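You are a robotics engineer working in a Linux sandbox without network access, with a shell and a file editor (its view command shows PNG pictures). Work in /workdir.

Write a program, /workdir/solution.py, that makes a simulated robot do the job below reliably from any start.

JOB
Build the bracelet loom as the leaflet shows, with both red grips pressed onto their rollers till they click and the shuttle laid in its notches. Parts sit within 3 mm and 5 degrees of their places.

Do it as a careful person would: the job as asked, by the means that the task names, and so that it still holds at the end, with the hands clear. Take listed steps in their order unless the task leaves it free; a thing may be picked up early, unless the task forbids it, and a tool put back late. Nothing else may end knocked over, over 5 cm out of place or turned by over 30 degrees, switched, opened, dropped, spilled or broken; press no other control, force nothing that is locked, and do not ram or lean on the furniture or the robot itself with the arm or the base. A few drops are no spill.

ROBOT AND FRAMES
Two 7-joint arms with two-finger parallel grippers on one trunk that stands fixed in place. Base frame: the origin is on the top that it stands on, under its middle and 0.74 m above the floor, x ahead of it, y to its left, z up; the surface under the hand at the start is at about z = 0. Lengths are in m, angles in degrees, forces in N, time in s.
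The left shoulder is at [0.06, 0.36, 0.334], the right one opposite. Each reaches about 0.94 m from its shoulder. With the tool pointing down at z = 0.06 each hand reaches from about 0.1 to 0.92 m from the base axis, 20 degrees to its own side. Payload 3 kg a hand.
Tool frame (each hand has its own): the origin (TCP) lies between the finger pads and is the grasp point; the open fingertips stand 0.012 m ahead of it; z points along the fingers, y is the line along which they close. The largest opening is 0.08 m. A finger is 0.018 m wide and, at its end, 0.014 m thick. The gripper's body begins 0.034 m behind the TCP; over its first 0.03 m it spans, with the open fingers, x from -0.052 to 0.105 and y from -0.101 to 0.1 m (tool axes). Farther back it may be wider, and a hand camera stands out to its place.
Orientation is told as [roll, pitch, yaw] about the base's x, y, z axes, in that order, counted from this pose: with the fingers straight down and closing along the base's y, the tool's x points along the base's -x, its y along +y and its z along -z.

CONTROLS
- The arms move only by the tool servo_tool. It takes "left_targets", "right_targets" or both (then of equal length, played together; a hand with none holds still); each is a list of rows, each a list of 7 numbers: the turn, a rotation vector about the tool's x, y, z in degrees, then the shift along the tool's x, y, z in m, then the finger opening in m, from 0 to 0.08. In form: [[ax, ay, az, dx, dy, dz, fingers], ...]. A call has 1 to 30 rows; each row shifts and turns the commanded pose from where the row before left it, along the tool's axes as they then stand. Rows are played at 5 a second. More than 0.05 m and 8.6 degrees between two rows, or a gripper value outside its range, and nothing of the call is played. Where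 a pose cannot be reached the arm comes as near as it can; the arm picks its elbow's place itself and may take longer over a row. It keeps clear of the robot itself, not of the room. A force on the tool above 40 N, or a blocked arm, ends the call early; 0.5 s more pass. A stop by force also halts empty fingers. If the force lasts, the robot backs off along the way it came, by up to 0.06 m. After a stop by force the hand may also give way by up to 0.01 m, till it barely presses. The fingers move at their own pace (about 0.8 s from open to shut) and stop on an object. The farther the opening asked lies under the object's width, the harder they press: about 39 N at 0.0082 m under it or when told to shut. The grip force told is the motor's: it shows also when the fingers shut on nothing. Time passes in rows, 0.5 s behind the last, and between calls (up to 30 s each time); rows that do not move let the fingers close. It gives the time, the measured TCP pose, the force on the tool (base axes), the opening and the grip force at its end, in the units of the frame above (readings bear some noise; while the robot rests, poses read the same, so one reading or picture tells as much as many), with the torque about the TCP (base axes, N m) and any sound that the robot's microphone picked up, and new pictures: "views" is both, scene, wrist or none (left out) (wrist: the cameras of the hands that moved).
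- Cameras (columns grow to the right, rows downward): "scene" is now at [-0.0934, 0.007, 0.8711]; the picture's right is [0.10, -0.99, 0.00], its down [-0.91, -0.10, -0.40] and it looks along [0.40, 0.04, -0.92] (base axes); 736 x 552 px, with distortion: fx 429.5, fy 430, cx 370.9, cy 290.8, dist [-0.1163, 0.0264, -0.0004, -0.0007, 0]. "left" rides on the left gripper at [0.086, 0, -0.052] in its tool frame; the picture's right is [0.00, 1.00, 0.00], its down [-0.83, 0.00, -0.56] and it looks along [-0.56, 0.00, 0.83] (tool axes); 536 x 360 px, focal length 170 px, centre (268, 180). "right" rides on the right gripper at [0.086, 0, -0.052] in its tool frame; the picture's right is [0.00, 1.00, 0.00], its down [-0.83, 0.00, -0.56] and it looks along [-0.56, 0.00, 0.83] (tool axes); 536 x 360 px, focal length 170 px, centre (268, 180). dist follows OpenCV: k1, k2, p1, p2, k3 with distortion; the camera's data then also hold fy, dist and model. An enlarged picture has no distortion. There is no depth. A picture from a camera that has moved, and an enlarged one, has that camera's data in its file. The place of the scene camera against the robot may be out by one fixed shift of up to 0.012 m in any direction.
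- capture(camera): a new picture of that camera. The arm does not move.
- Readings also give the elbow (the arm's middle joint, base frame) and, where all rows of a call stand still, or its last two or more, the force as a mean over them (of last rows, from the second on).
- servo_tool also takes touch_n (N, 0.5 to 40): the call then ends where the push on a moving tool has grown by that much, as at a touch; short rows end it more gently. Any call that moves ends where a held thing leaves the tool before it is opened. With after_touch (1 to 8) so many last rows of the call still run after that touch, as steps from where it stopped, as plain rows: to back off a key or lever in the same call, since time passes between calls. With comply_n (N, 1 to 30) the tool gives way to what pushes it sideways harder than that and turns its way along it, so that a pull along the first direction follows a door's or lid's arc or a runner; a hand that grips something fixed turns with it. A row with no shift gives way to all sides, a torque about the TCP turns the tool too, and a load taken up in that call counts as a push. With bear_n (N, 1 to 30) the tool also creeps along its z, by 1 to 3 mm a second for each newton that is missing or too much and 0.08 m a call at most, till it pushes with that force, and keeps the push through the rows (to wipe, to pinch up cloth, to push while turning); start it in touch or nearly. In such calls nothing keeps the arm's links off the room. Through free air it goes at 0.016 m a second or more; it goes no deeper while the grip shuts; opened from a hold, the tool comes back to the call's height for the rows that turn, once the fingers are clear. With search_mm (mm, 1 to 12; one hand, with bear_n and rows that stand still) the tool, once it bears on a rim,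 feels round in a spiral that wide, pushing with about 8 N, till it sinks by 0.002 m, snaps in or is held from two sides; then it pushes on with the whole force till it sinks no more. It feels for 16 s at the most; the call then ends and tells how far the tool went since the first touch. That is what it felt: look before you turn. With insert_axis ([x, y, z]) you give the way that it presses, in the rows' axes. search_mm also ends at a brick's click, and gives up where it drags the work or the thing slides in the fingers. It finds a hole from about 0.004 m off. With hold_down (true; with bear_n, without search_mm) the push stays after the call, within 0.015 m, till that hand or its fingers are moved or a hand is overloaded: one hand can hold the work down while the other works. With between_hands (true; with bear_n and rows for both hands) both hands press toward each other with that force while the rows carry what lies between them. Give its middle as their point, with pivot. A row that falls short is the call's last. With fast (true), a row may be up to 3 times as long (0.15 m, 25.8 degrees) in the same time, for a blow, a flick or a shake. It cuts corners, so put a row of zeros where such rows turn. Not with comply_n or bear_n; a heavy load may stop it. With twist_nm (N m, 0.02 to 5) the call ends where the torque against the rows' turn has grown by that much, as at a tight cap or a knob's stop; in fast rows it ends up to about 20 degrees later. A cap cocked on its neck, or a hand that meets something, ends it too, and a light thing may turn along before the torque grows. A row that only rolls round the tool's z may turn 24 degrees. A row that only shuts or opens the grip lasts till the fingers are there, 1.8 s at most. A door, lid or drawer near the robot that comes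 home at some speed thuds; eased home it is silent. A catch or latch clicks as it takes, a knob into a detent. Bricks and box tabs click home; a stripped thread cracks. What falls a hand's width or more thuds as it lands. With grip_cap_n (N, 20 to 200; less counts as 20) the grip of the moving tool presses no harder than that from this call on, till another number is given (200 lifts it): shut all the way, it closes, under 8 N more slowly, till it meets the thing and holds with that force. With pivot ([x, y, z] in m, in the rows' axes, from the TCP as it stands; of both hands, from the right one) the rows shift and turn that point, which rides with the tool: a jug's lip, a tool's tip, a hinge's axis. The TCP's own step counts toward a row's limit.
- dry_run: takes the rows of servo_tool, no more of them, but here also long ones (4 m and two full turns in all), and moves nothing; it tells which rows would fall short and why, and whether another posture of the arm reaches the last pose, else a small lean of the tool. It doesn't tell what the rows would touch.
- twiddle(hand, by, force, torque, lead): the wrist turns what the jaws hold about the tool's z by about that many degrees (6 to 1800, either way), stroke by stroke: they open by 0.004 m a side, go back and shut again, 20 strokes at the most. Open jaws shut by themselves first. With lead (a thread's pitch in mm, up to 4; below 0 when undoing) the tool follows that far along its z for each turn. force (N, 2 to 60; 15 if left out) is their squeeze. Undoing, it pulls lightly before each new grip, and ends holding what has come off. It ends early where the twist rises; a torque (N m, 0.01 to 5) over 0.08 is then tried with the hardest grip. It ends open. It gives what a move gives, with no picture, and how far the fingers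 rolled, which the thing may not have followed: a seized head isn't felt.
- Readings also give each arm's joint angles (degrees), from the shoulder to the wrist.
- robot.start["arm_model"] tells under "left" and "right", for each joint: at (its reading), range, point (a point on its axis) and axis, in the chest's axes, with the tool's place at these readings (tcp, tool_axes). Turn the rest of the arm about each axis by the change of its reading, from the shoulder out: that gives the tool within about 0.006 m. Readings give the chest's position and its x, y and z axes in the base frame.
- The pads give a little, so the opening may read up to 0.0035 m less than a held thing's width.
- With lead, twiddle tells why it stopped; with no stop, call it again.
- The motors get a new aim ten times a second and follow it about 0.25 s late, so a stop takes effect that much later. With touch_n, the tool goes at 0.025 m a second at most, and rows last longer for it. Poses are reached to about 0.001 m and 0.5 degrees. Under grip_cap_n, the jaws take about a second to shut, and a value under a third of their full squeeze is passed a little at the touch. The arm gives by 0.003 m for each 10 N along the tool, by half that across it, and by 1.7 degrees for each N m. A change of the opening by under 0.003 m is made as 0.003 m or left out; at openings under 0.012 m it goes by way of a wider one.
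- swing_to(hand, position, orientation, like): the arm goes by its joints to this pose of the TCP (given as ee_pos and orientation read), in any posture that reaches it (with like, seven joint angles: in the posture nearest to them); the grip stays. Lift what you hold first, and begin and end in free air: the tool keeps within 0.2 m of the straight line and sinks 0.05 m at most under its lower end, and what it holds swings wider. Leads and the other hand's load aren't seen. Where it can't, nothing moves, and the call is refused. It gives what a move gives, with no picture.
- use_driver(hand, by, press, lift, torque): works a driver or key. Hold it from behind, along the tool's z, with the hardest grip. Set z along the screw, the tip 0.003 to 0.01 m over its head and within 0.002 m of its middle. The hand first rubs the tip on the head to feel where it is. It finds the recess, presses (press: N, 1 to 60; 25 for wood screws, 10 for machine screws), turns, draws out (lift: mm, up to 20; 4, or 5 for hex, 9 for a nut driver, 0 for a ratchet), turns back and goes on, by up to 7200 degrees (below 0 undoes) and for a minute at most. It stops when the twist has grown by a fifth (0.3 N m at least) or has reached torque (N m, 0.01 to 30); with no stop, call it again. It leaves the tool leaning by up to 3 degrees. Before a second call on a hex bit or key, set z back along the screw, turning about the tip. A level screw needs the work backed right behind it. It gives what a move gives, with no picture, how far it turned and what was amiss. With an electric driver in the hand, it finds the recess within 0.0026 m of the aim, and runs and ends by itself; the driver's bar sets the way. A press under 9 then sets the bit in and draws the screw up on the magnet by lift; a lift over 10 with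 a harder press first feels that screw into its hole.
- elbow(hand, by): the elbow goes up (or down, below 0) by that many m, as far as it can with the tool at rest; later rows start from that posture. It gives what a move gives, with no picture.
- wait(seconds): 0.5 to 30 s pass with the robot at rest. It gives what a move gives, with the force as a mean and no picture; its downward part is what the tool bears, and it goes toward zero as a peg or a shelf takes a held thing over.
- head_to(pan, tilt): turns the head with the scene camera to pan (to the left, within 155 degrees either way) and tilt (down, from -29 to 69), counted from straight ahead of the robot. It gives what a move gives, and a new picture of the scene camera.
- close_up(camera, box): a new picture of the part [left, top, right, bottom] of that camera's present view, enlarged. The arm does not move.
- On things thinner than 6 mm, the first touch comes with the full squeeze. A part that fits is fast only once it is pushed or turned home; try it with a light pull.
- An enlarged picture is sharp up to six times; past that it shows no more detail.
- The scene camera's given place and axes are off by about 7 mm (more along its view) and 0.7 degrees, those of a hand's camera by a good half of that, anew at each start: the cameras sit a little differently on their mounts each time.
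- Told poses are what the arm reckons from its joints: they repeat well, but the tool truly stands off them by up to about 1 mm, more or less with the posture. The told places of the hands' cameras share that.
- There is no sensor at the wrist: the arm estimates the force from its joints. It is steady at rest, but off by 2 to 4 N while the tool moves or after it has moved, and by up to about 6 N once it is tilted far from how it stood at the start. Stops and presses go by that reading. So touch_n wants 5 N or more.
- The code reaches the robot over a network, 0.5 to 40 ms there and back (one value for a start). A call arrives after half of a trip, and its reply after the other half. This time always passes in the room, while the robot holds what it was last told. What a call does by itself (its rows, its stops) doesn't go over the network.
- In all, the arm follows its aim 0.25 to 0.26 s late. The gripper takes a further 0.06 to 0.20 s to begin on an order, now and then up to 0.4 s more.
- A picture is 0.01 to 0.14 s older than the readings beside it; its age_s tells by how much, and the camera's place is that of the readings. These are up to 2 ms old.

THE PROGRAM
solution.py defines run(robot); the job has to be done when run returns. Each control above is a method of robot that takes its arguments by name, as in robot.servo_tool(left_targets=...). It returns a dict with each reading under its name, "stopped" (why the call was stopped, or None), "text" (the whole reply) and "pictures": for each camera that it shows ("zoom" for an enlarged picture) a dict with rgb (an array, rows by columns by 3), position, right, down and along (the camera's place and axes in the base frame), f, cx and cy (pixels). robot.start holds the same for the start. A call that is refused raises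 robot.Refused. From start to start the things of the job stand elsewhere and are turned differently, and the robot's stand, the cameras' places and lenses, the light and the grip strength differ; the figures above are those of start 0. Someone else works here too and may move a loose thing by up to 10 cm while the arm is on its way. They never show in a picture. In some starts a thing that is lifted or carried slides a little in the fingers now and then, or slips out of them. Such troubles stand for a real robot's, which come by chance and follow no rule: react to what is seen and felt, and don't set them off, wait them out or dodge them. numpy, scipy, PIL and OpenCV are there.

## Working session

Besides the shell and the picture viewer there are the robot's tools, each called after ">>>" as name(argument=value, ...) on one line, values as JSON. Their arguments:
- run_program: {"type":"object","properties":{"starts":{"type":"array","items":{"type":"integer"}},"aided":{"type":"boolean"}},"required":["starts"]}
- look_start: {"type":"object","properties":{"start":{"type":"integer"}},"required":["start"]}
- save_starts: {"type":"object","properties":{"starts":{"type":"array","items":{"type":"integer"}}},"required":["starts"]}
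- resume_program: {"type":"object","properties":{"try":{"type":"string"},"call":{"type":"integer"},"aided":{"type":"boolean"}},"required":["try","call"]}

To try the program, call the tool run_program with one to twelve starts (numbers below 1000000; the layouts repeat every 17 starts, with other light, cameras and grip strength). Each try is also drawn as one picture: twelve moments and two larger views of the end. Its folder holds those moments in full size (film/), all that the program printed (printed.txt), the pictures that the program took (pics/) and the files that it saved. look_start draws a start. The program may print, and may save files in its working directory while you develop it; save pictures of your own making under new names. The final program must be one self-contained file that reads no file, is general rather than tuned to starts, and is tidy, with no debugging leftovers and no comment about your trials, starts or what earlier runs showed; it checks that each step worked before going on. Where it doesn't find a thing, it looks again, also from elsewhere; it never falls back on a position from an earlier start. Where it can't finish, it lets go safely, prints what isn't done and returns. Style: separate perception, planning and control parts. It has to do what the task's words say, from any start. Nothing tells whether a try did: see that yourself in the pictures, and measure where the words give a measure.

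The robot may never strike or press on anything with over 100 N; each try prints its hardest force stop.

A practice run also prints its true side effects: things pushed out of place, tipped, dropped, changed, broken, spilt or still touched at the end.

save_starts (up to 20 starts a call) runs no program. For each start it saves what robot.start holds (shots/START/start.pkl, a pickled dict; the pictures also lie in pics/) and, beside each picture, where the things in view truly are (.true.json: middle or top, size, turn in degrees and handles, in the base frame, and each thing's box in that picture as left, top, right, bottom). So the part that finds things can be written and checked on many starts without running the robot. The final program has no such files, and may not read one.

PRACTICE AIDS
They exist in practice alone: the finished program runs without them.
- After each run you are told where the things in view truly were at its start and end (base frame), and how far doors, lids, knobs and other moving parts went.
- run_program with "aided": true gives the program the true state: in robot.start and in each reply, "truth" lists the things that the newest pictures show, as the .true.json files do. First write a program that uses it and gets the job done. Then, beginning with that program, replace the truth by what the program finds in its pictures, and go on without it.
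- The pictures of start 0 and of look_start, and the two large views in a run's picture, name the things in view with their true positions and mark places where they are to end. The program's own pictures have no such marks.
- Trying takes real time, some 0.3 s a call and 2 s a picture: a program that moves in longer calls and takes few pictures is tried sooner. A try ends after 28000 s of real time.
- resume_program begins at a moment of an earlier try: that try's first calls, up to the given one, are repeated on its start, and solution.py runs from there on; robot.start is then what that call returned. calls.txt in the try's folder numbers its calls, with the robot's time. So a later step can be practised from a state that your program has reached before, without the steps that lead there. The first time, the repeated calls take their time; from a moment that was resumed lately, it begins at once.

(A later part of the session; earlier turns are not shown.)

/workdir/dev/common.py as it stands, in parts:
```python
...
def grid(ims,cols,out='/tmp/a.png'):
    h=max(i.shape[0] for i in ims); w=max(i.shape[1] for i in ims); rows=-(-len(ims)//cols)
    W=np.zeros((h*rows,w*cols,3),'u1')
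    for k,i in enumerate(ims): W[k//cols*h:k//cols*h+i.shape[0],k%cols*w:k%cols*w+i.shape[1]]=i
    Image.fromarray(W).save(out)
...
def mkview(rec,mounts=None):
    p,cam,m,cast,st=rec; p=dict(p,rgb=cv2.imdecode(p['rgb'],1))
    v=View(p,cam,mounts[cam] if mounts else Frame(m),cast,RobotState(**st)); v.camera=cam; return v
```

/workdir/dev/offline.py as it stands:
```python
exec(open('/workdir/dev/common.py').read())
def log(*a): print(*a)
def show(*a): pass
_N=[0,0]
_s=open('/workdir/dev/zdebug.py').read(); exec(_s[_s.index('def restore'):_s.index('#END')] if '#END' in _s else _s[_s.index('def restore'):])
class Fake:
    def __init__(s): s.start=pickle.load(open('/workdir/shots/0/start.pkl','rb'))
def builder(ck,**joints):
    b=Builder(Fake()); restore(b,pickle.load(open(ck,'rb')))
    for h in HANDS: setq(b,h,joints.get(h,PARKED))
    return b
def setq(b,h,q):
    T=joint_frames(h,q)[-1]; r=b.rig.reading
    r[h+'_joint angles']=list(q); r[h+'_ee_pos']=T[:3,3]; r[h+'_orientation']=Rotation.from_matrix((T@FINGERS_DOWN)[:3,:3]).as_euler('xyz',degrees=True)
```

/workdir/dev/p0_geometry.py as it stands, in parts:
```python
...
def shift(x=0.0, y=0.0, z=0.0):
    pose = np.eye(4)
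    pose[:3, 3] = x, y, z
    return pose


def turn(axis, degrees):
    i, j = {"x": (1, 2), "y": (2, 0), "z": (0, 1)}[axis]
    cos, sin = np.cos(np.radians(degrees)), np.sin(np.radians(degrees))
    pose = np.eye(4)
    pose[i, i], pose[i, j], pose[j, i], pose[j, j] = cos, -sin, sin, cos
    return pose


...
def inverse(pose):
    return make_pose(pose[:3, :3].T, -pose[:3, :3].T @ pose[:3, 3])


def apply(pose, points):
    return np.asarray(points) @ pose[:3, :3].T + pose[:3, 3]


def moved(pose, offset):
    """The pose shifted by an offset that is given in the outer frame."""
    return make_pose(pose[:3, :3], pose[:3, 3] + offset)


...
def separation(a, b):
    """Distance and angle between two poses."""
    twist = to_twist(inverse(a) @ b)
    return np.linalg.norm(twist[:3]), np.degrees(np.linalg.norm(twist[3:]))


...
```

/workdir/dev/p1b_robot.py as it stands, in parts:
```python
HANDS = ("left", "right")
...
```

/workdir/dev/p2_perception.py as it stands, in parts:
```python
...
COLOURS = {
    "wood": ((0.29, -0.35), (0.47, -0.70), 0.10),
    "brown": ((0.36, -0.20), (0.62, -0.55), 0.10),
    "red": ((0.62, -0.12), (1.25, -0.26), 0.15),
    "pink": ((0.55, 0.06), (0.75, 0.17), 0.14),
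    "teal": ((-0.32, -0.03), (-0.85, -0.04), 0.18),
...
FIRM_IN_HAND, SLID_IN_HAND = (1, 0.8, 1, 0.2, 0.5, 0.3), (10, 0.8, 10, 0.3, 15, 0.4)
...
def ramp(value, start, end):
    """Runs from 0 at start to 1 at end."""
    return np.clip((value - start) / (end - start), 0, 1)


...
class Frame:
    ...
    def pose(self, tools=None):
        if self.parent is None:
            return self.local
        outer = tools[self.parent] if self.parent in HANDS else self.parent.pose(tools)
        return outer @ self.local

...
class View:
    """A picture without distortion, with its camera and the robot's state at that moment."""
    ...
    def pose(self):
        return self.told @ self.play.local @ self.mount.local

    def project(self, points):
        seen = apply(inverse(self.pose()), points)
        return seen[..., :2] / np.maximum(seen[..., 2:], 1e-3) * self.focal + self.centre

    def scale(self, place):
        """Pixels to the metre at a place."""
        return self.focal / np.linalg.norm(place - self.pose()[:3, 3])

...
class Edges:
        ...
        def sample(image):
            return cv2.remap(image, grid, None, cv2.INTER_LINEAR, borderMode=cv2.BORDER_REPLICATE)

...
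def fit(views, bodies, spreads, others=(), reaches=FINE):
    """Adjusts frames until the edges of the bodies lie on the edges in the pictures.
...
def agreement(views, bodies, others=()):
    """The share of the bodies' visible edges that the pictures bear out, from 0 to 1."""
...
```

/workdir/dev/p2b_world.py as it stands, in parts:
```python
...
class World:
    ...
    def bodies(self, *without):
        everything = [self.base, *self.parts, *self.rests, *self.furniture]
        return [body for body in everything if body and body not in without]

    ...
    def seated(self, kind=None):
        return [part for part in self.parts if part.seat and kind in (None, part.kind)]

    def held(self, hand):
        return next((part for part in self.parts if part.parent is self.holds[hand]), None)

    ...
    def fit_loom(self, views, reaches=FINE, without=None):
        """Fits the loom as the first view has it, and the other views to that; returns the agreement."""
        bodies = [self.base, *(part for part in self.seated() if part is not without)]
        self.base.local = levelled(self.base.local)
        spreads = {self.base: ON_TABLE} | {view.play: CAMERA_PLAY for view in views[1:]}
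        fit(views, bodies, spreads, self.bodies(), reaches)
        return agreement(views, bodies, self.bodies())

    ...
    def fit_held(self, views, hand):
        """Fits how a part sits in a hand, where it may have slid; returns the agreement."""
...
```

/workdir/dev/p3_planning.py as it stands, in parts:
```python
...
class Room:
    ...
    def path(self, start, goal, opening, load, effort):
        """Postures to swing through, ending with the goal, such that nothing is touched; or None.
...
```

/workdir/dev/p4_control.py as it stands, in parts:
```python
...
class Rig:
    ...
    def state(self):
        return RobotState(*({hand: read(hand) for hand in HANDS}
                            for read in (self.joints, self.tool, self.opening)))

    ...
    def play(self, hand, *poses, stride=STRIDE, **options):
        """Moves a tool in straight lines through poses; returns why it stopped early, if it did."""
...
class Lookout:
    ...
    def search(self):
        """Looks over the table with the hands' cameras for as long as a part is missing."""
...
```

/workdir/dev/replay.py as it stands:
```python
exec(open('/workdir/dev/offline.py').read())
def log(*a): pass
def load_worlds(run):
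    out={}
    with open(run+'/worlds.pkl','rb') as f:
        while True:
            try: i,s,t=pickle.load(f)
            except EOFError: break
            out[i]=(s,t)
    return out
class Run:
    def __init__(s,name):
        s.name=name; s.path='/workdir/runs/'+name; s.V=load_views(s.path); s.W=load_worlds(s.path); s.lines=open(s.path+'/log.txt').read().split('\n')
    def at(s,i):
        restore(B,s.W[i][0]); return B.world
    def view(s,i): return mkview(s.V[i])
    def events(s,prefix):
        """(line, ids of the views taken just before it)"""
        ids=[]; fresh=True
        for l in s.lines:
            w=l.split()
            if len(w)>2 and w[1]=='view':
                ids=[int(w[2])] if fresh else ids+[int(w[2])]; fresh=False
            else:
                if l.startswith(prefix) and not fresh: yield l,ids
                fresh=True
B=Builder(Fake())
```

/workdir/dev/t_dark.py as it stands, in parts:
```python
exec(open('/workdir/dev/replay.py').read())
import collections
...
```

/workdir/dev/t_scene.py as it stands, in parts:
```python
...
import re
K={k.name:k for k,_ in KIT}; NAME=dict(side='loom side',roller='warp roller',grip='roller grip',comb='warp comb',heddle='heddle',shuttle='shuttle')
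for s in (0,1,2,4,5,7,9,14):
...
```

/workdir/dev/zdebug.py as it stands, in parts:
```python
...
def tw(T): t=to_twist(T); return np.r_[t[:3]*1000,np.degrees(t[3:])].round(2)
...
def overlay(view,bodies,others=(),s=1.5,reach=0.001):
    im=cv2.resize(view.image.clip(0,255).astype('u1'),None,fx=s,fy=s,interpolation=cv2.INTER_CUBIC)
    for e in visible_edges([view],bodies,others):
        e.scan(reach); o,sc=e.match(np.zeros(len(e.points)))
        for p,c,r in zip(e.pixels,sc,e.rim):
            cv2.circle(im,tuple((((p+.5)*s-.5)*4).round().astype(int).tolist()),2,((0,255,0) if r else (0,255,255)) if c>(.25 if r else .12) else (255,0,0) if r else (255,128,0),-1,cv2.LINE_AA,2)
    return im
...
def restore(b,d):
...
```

View /tmp/a.png

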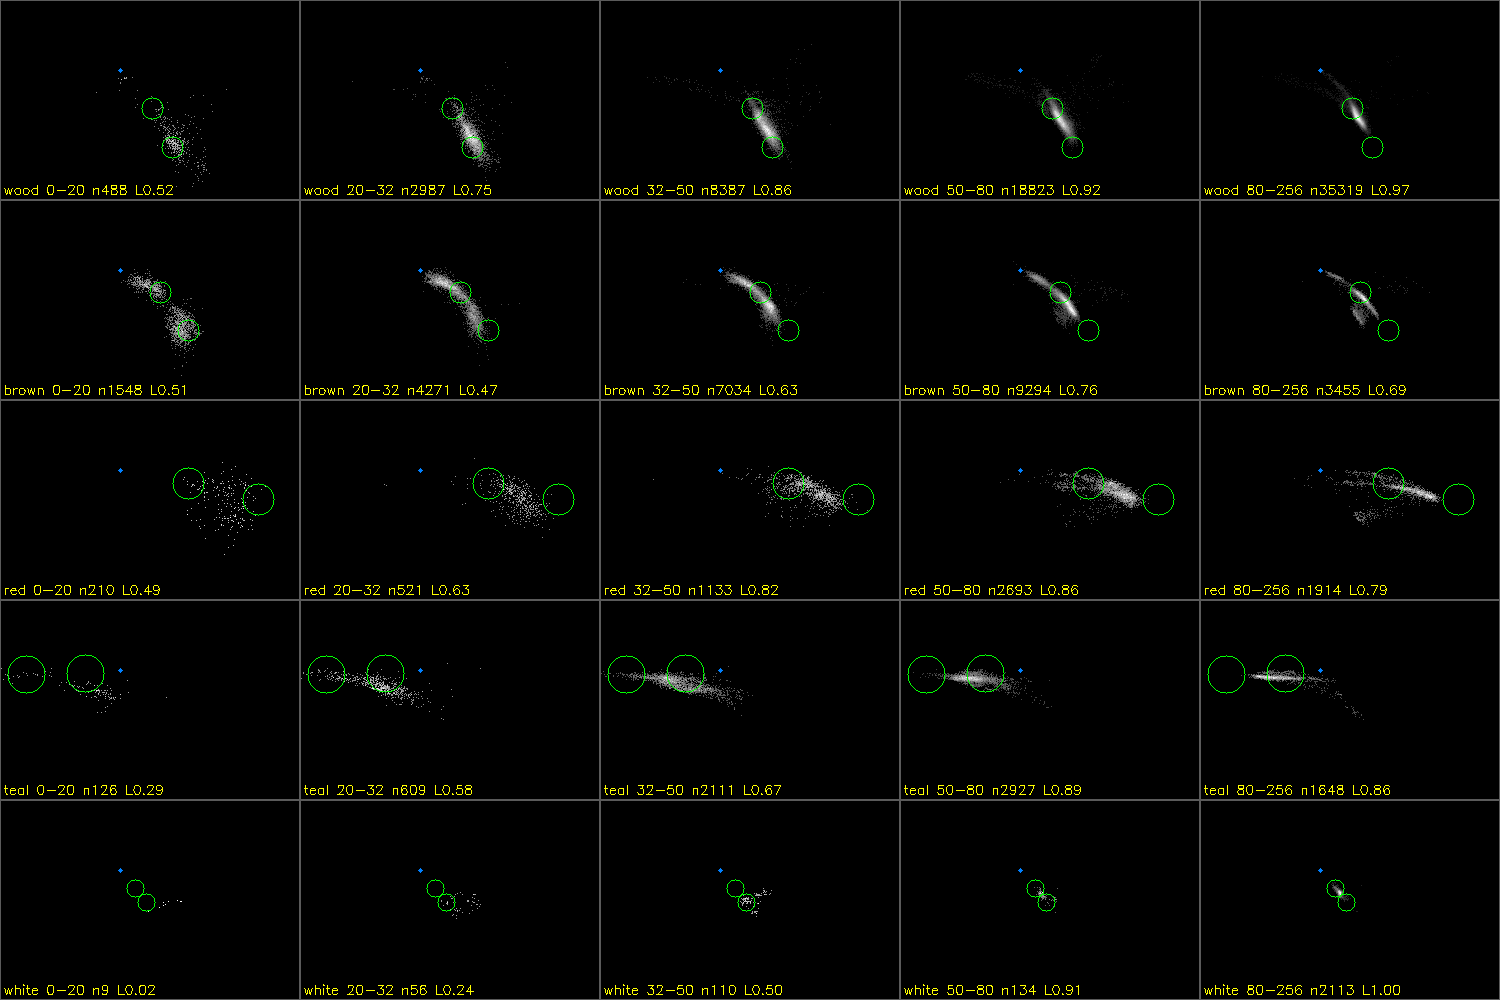

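```bash
cd /workdir; cat > dev/t_cases.py <<'E'
exec(open('/workdir/dev/replay.py').read())
import re,random
cases=[]
for p in sorted(glob.glob('runs/025_*')):
    r=Run(p[5:]); got=[]
    for l,ids in r.events('loom'):
        k=r.lines.index(l); nx=[x for x in r.lines[k+1:k+3] if x.startswith('track')]
        t=float(re.search(r'\((\d\.\d+)',nx[0])[1]) if nx else 1
        got.append((min(t,float(l.split()[1])),r.name,ids,r.W[ids[0]],[r.V[i] for i in ids]))
    got.sort(key=lambda c:c[0]); random.seed(1); cases+=got[:8:2]+random.sample(got[8:],2)
pickle.dump(cases,open('/tmp/cases.pkl','wb')); print([(c[0],c[1][9:],c[2][0]) for c in cases])
E
python dev/t_cases.py; cat > dev/t_var.py <<'E'
exec(open('/workdir/dev/replay.py').read())
cases=pickle.load(open('/tmp/cases.pkl','rb'))
def variant(K,brown,floor):
    def likeness(self,colour):
        if colour not in self._likeness:
            start,end,width=(np.float32(v) for v in (brown if colour=='brown' and brown else COLOURS[colour]))
            stroke,offset=end-start,self._chroma-start
            share=np.clip(offset@stroke/(stroke@stroke),0,1)
            miss=np.linalg.norm(offset-share[...,None]*stroke,axis=-1)/(1+K*ramp(self.image.mean(-1),75,15)**2)
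            self._likeness[colour]=(floor+(1-floor)*ramp(miss,width,width/2)).astype(np.float32)
        return self._likeness[colour]
    View.likeness=likeness
def test():
    out=[]
    for s,name,ids,(snap,truth),recs in cases:
        restore(B,snap); w=B.world; vs=[mkview(x) for x in recs]; k=w.base.local
        a=w.fit_loom(vs); good=w.base.local; play=np.linalg.norm(tw(vs[-1].play.local)[:3]); h=[h for h in HANDS if w.held(h)]; hs=hn=off=np.nan
        if h:
            part=w.held(h[0]); f=w.holds[h[0]]; f.local=np.eye(4); fit(vs,[part],{f:FIRM_IN_HAND},w.bodies()); hs=agreement(vs,[part],w.bodies()); off=np.linalg.norm(tw(f.local)[:3])
            part.local=shift(.008,0,.006)@turn('y',12)@part.local; f.local=np.eye(4); fit(vs,[part],{f:FIRM_IN_HAND},w.bodies()); hn=agreement(vs,[part],w.bodies())
        for v in vs: v.play.local=np.eye(4)
        w.base.local=k@shift(.012,.014)@turn('z',5); n=w.fit_loom(vs)
        out.append((a,n if separation(w.base.local,good)[0]>.003 else np.nan,play,hs,hn,off))
    return np.array(out)
for a in sys.argv[1:]:
    variant(*eval(a)); o=test(); print(a)
    for j,nm in enumerate(['loom','wrong','play','held','wrong','off']): print('  ',nm,np.nanpercentile(o[:,j],[0,5,10,25,50,75,90,100]).round(2))
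    print('  ',[(cases[i][1][9:],cases[i][2][0],o[i,[0,3]].round(2).tolist()) for i in np.argsort(np.nanmin(o[:,[0,3]],1))[:7]],flush=True)
E
BR='((0.24,-0.1),(0.6,-0.5),0.12)'; time (python dev/t_var.py "0,None,0" "2.5,None,0" > /tmp/o1 & python dev/t_var.py "2.5,$BR,0" "4,$BR,0.1" > /tmp/o2; wait); cat /tmp/o1 /tmp/o2
```

```text
[(0.58, '0', 136), (0.62, '0', 135), (0.68, '0', 86), (0.7, '0', 190), (0.76, '0', 153), (0.85, '0', 59), (0.63, '10', 47), (0.71, '10', 151), (0.73, '10', 149), (0.74, '10', 185), (0.81, '10', 181), (0.8, '10', 43), (0.36, '12', 130), (0.43, '12', 123), (0.45, '12', 159), (0.51, '12', 139), (0.69, '12', 146), (0.83, '12', 54), (0.38, '13', 109), (0.4, '13', 174), (0.51, '13', 118), (0.71, '13', 122), (0.74, '13', 181), (0.87, '13', 69), (0.53, '14', 140), (0.6, '14', 142), (0.68, '14', 200), (0.7, '14', 136), (0.76, '14', 79), (0.91, '14', 68), (0.31, '4', 188), (0.35, '4', 181), (0.37, '4', 153), (0.39, '4', 139), (0.79, '4', 66), (0.77, '4', 116), (0.6, '6', 110), (0.68, '6', 140), (0.7, '6', 114), (0.72, '6', 214), (0.78, '6', 180), (0.89, '6', 51), (0.64, '8', 45), (0.66, '8', 47), (0.7, '8', 107), (0.71, '8', 103), (0.76, '8', 112), (0.88, '8', 71), (0.23, '9', 52), (0.27, '9', 45), (0.4, '9', 66), (0.44, '9', 57), (0.45, '9', 90), (0.46, '9', 64)]
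0,None,0
   loom [0.36 0.44 0.46 0.62 0.73 0.79 0.85 0.91]
   wrong [0.1  0.13 0.15 0.17 0.22 0.28 0.33 0.54]
   play [0.   0.48 0.55 0.9  1.28 1.91 2.43 5.43]
   held [0.32 0.39 0.4  0.56 0.71 0.86 0.9  0.95]
   wrong [0.08 0.11 0.12 0.21 0.27 0.32 0.37 0.71]
   off [0.15 0.28 0.29 0.51 0.84 1.9  2.49 4.9 ]
   [('4', 188, [0.85, 0.32]), ('4', 181, [0.81, 0.36]), ('12', 130, [0.36, 0.7]), ('4', 153, [0.83, 0.39]), ('13', 109, [0.85, 0.39]), ('13', 174, [0.77, 0.4]), ('9', 45, [0.44, 0.4])]
2.5,None,0
   loom [0.48 0.56 0.61 0.68 0.77 0.83 0.87 0.94]
   wrong [0.12 0.15 0.16 0.19 0.26 0.31 0.36 0.61]
   play [0.   0.33 0.73 1.21 1.73 2.06 2.3  5.19]
   held [0.38 0.47 0.48 0.59 0.74 0.87 0.91 0.96]
   wrong [0.11 0.13 0.15 0.23 0.34 0.4  0.45 0.75]
   off [0.19 0.28 0.38 0.66 0.97 1.96 2.86 4.84]
   [('4', 188, [0.88, 0.38]), ('9', 45, [0.61, 0.44]), ('9', 90, [0.77, 0.46]), ('9', 66, [0.63, 0.47]), ('9', 64, [0.63, 0.47]), ('12', 130, [0.48, 0.77]), ('9', 57, [0.75, 0.49])]
2.5,((0.24,-0.1),(0.6,-0.5),0.12),0
   loom [0.51 0.59 0.66 0.75 0.81 0.86 0.91 0.95]
   wrong [0.12 0.16 0.16 0.2  0.27 0.32 0.38 0.58]
   play [0.   0.57 0.76 1.02 1.7  2.1  2.56 5.42]
   held [0.39 0.47 0.49 0.59 0.75 0.84 0.9  0.95]
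   wrong [0.11 0.12 0.15 0.24 0.32 0.4  0.45 0.71]
   off [0.25 0.34 0.35 0.63 0.97 1.96 2.85 4.67]
   [('4', 188, [0.88, 0.39]), ('9', 66, [0.73, 0.45]), ('9', 90, [0.89, 0.47]), ('9', 45, [0.74, 0.47]), ('9', 57, [0.9, 0.48]), ('9', 64, [0.76, 0.49]), ('13', 109, [0.86, 0.49])]
4,((0.24,-0.1),(0.6,-0.5),0.12),0.1
   loom [0.53 0.59 0.66 0.76 0.84 0.87 0.92 0.97]
   wrong [0.13 0.16 0.17 0.21 0.28 0.33 0.39 0.48]
   play [0.   0.64 0.76 1.04 1.65 2.07 2.82 5.41]
   held [0.41 0.53 0.54 0.61 0.74 0.85 0.91 0.96]
   wrong [0.11 0.14 0.15 0.23 0.32 0.39 0.45 0.59]
   off [0.27 0.33 0.37 0.61 0.98 1.86 2.6  4.63]
   [('4', 188, [0.87, 0.41]), ('13', 118, [0.74, 0.51]), ('6', 110, [0.86, 0.53]), ('12', 130, [0.53, 0.54]), ('9', 57, [0.89, 0.53]), ('9', 90, [0.87, 0.53]), ('9', 45, [0.75, 0.54])]
real	1m44.713s
user	3m25.655s
sys	0m0.201s
```

```bash
cd /workdir; cat > /tmp/t4.py <<'E'
exec(open('/workdir/dev/t_var.py').read().split('for a in sys.argv')[0])
variant(4,((0.24,-0.1),(0.6,-0.5),0.12),0.1); ims=[]
for s,name,ids,(snap,truth),recs in cases:
    if (name[9:],ids[0]) in (('9',45),('4',188),('12',130)):
        restore(B,snap); w=B.world; vs=[mkview(x) for x in recs]; w.fit_loom(vs); h=[h for h in HANDS if w.held(h)][0]; w.fit_held(vs,h)
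        print(tw(w.holds[h].local),tw(vs[-1].play.local),[round(agreement([v],[w.held(h)],w.bodies()),2) for v in vs], tw(w.base.local), [t['centre'] for t in truth if t['name']=='loom base'])
        ims+=[(255*(overlay(v,[w.base,*w.seated(),w.held(h)],w.bodies(),1.5)/255)**.7).astype('u1') for v in vs]
grid(ims,2)
E
python /tmp/t4.py
```

```text
[0. 0. 0. 0. 0. 0.] [-1.36  1.65  0.47  0.11  0.04  0.28] [np.float64(0.76), np.float64(0.52)] [ 200.53 -112.57    0.41   -0.05    0.01 -178.23] [[0.201, -0.113, 0.011]]
[0. 0. 0. 0. 0. 0.] [ 1.4  -0.6   0.57 -0.02 -0.18  0.09] [np.float64(0.75), np.float64(0.35)] [ 250.68 -137.96   -0.13   -0.01   -0.   -154.52] [[0.25, -0.137, 0.011]]
[ 0.39  0.34  0.06 -0.06 -0.23  0.24] [-0.39  0.27 -1.84  0.03 -0.15  0.13] [np.float64(0.87), np.float64(0.44)] [210.77 -17.4   -0.11  -0.     0.01  53.15] [[0.21, -0.017, 0.011]]
```

View /tmp/a.png

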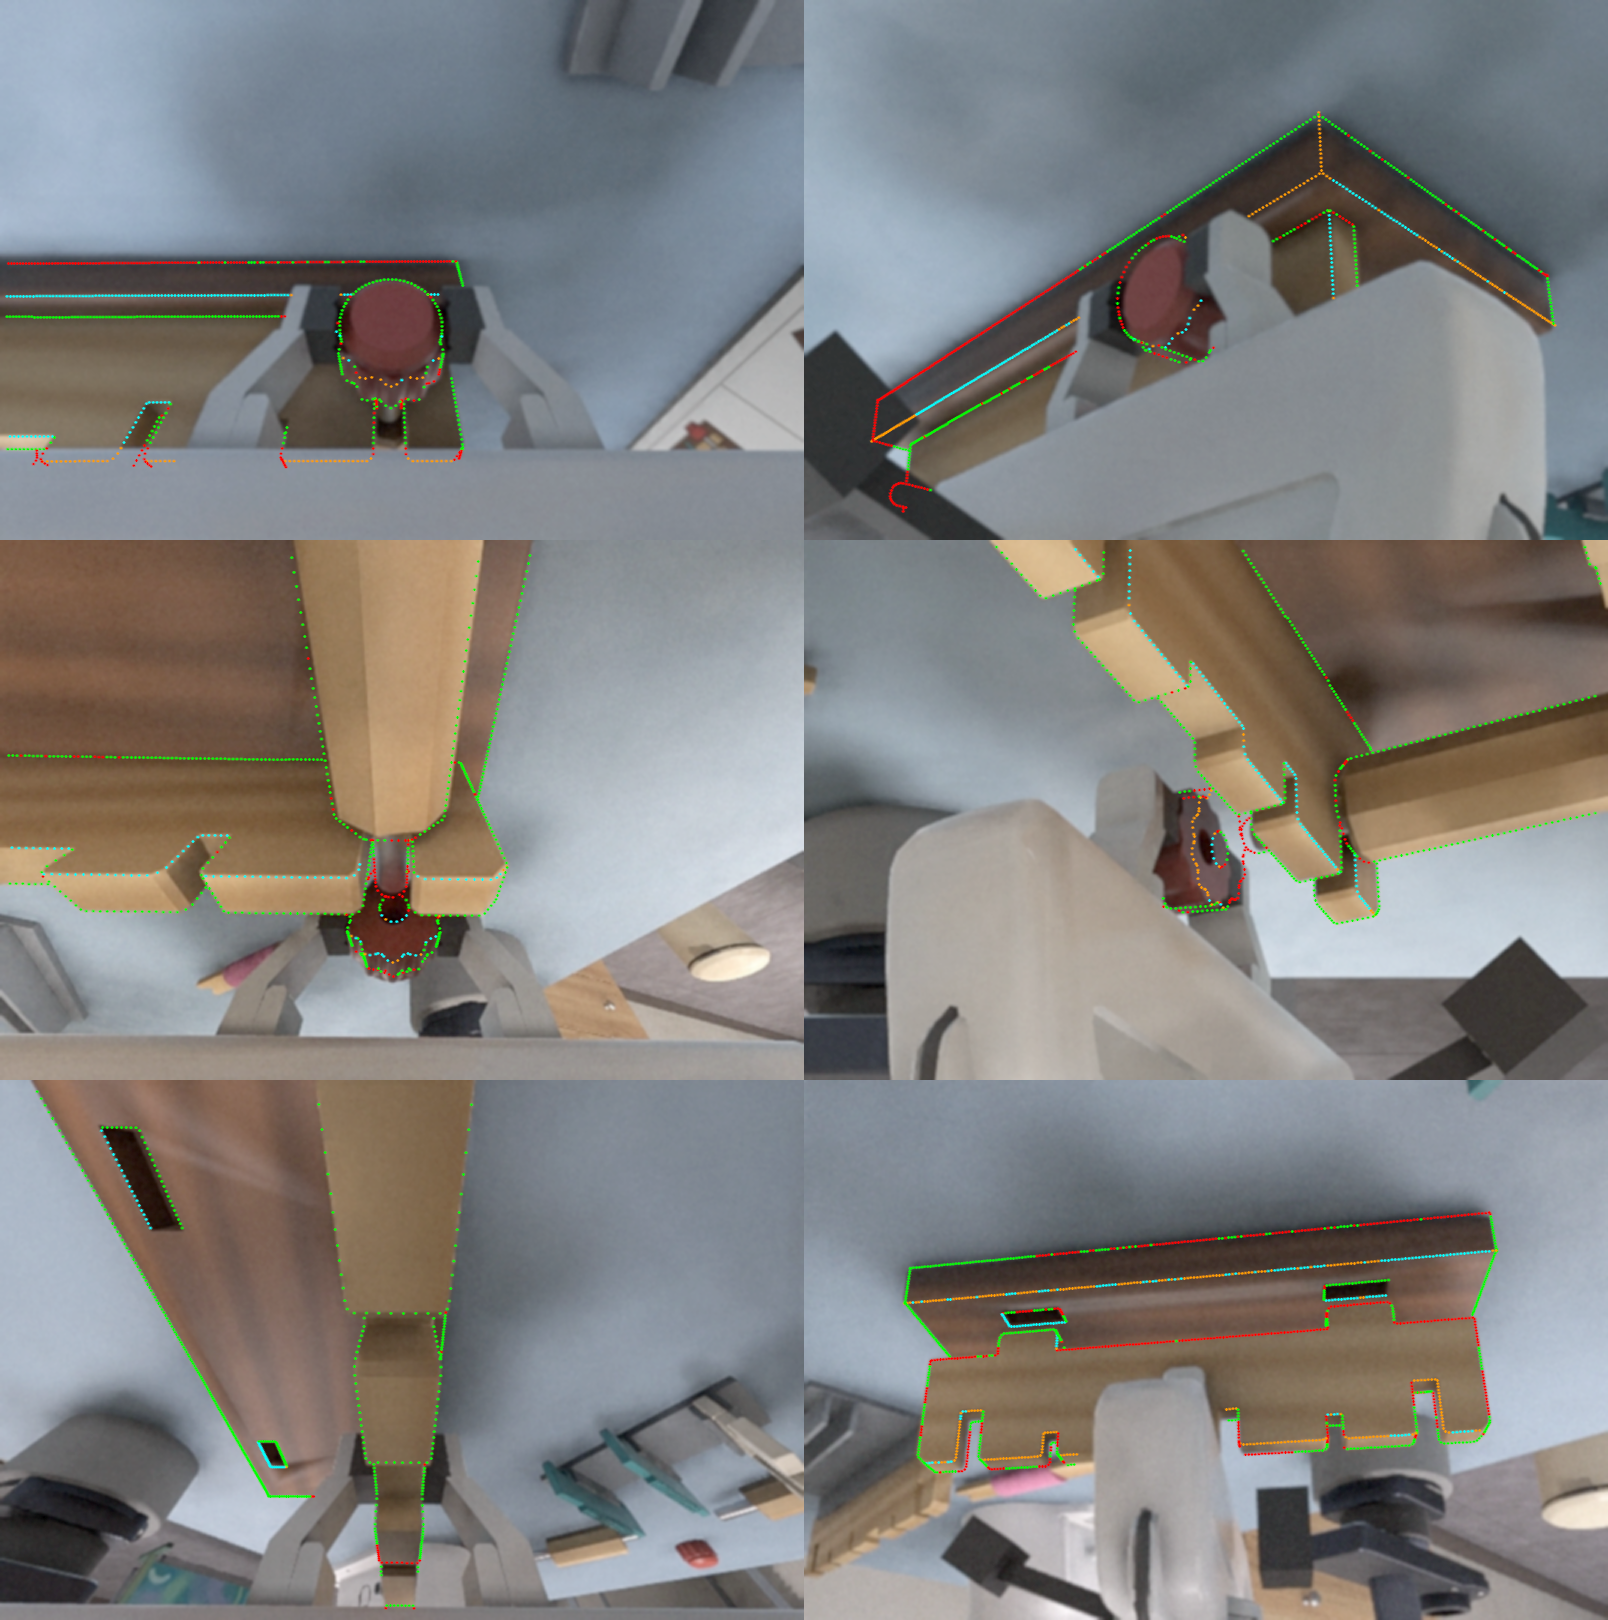

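```bash
cd /workdir; cat > dev/t_var2.py <<'E'
exec(open('/workdir/dev/t_var.py').read().split('for a in sys.argv')[0])
import re
if not os.path.exists('/tmp/gcases.pkl'):
    G=[]
    for p in sorted(glob.glob('runs/025_*')):
        r=Run(p[5:]); got=[]
        for l,ids in r.events('loom'):
            k=r.lines.index(l)
            if r.lines[k+1].startswith('track grip'): got.append((0,r.name,ids,r.W[ids[0]],[r.V[i] for i in ids]))
        G+=[g for k,g in enumerate(got[:6]) if k%3]
    pickle.dump(G,open('/tmp/gcases.pkl','wb')); sys.exit()
G=pickle.load(open('/tmp/gcases.pkl','rb'))
for a in sys.argv[1:]:
    variant(*eval(a)); out=[]; rng=np.random.default_rng(0)
    for s,name,ids,(snap,truth),recs in G:
        restore(B,snap); w=B.world; vs=[mkview(x) for x in recs]; w.fit_loom(vs); h=[h for h in HANDS if w.held(h)][0]; part=w.held(h); f=w.holds[h]; tools=vs[0].state.tools
        mid=lambda: apply(part.pose(tools),part.shape.middle)
        c=min((np.array(t['centre']) for t in truth if t['name']=='roller grip'),key=lambda c:np.linalg.norm(c-mid()))
        good=inverse(tools[h])@moved(part.pose(tools),c-mid()); row=[]
        for spread,d,ang in((FIRM_IN_HAND,.001,0),(SLID_IN_HAND,.003,6)):
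            f.local=np.eye(4); t=rng.uniform(0,7); part.local=shift(d*np.cos(t),0,d*np.sin(t))@turn('y',ang*rng.choice([-1,1]))@good
            fit(vs,[part],{f:spread},w.bodies()); row+=[*((mid()-c)@w.base.local[:3,:3]*1000),np.degrees(part.pose(tools)[2,0]),agreement(vs,[part],w.bodies())]
        out.append(row)
    o=np.array(out); print(a,len(o),'\n mean',o.mean(0).round(2),'\n std',o.std(0).round(2),'\n max',abs(o).max(0).round(2),o[:,[4,9]].min(0),flush=True)
E
python dev/t_var2.py; BR='((0.24,-0.1),(0.6,-0.5),0.12)'; time (python dev/t_var2.py "0,None,0" "4,$BR,0.1" > /tmp/o1 & python dev/t_var2.py "4,$BR,0.3" "4,$BR,0.5" > /tmp/o2; wait); cat /tmp/o1 /tmp/o2
```

```text
Traceback (most recent call last):
  File "/workdir/dev/t_var2.py", line 16, in <module>
    restore(B,snap); w=B.world; vs=[mkview(x) for x in recs]; w.fit_loom(vs); h=[h for h in HANDS if w.held(h)][0]; part=w.held(h); f=w.holds[h]; tools=vs[0].state.tools
                                                                                ~~~~~~~~~~~~~~~~~~~~~~~~~~~~~~~^^^
IndexError: list index out of range
Traceback (most recent call last):
  File "/workdir/dev/t_var2.py", line 16, in <module>
    restore(B,snap); w=B.world; vs=[mkview(x) for x in recs]; w.fit_loom(vs); h=[h for h in HANDS if w.held(h)][0]; part=w.held(h); f=w.holds[h]; tools=vs[0].state.tools
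                                                                                ~~~~~~~~~~~~~~~~~~~~~~~~~~~~~~~^^^
IndexError: list index out of range

real	0m11.039s
user	0m21.690s
sys	0m0.179s
```

```bash
cd /workdir; sed -i "s/^G=pickle.load(open('\/tmp\/gcases.pkl','rb'))/G=[g for g in pickle.load(open('\/tmp\/gcases.pkl','rb')) if any(p[2] in HANDS for p in g[3][0]['parts'])]/" dev/t_var2.py; BR='((0.24,-0.1),(0.6,-0.5),0.12)'; time (python dev/t_var2.py "0,None,0" "4,$BR,0.1" > /tmp/o1 & python dev/t_var2.py "4,$BR,0.3" "4,$BR,0.5" > /tmp/o2; wait); cat /tmp/o1 /tmp/o2
```

```text
0,None,0 31 
 mean [-0.16 -0.27 -0.16 -0.02  0.7  -0.14  0.01 -0.25  1.23  0.7 ] 
 std [0.69 1.24 0.68 0.17 0.11 0.68 1.97 0.84 4.49 0.11] 
 max [ 1.64  3.2   2.07  0.43  0.85  1.65  6.26  1.81 14.38  0.85] [0.359 0.337]
4,((0.24,-0.1),(0.6,-0.5),0.12),0.1 31 
 mean [-0.11 -0.63 -0.14 -0.03  0.73 -0.09 -0.81 -0.19  0.74  0.72] 
 std [0.6  1.57 0.65 0.17 0.11 0.67 1.91 0.8  4.24 0.11] 
 max [ 1.55  4.97  1.66  0.51  0.86  1.57  5.21  2.24 16.06  0.87] [0.377 0.386]
4,((0.24,-0.1),(0.6,-0.5),0.12),0.3 31 
 mean [-0.13 -0.61 -0.11 -0.03  0.78 -0.08 -0.79 -0.15  0.7   0.77] 
 std [0.59 1.52 0.62 0.17 0.07 0.69 1.82 0.77 4.24 0.1 ] 
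 max [ 1.52  4.82  1.62  0.5   0.9   1.57  5.    2.35 16.37  0.9 ] [0.602 0.427]
4,((0.24,-0.1),(0.6,-0.5),0.12),0.5 31 
 mean [-0.12 -0.66 -0.1  -0.04  0.82 -0.09 -0.83 -0.12  0.2   0.8 ] 
 std [0.59 1.49 0.6  0.16 0.07 0.7  1.76 0.77 4.09 0.1 ] 
 max [ 1.48  4.64  1.54  0.47  0.94  1.59  4.87  2.07 15.39  0.93] [0.643 0.481]
real	0m38.257s
user	1m15.161s
sys	0m0.197s
```

```bash
cd /workdir; cat > /tmp/t5.py <<'E'
exec(open('/workdir/dev/t_var2.py').read().split('\nfor a in sys.argv')[0])
variant(4,((0.24,-0.1),(0.6,-0.5),0.12),0.3); ims=[]
for s,name,ids,(snap,truth),recs in G[::2]:
        restore(B,snap); w=B.world; vs=[mkview(x) for x in recs]; w.fit_loom(vs); h=[h for h in HANDS if w.held(h)][0]; part=w.held(h); f=w.holds[h]; tools=vs[0].state.tools
        mid=lambda: apply(part.pose(tools),part.shape.middle)
        t=min((t for t in truth if t['name']=='roller grip'),key=lambda t:np.linalg.norm(t['centre']-mid())); c=np.array(t['centre'])
        part.local=inverse(tools[h])@moved(part.pose(tools),c-mid()); f.local=np.eye(4); pics=[]
        for v in vs:
            p=v.project(c); r=int(v.scale(c)*.027); im=overlay(v,[part],w.bodies(),2); im=cv2.getRectSubPix(im,(4*r,4*r),tuple(2*p+.5)); pics.append(cv2.resize((255*(im/255)**.55).astype('u1'),(260,260),interpolation=cv2.INTER_AREA))
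        fit(vs,[part],{f:FIRM_IN_HAND},w.bodies()); e=((mid()-c)@w.base.local[:3,:3]*1000).round(1)
        cv2.putText(pics[0],f"{name[9:]}/{ids[0]} {e}",(3,14),0,.45,(255,255,0)); ims+=(pics*2)[:2]
print(t); grid(ims[:24],6)
E
python /tmp/t5.py
```

```text
{'name': 'roller grip', 'centre': [0.278, 0.096, 0.057], 'size': [0.034, 0.034, 0.021], 'yaw': -63.0, 'tilt': 90, 'foot_top_z': [0.036, 0.078]}
```

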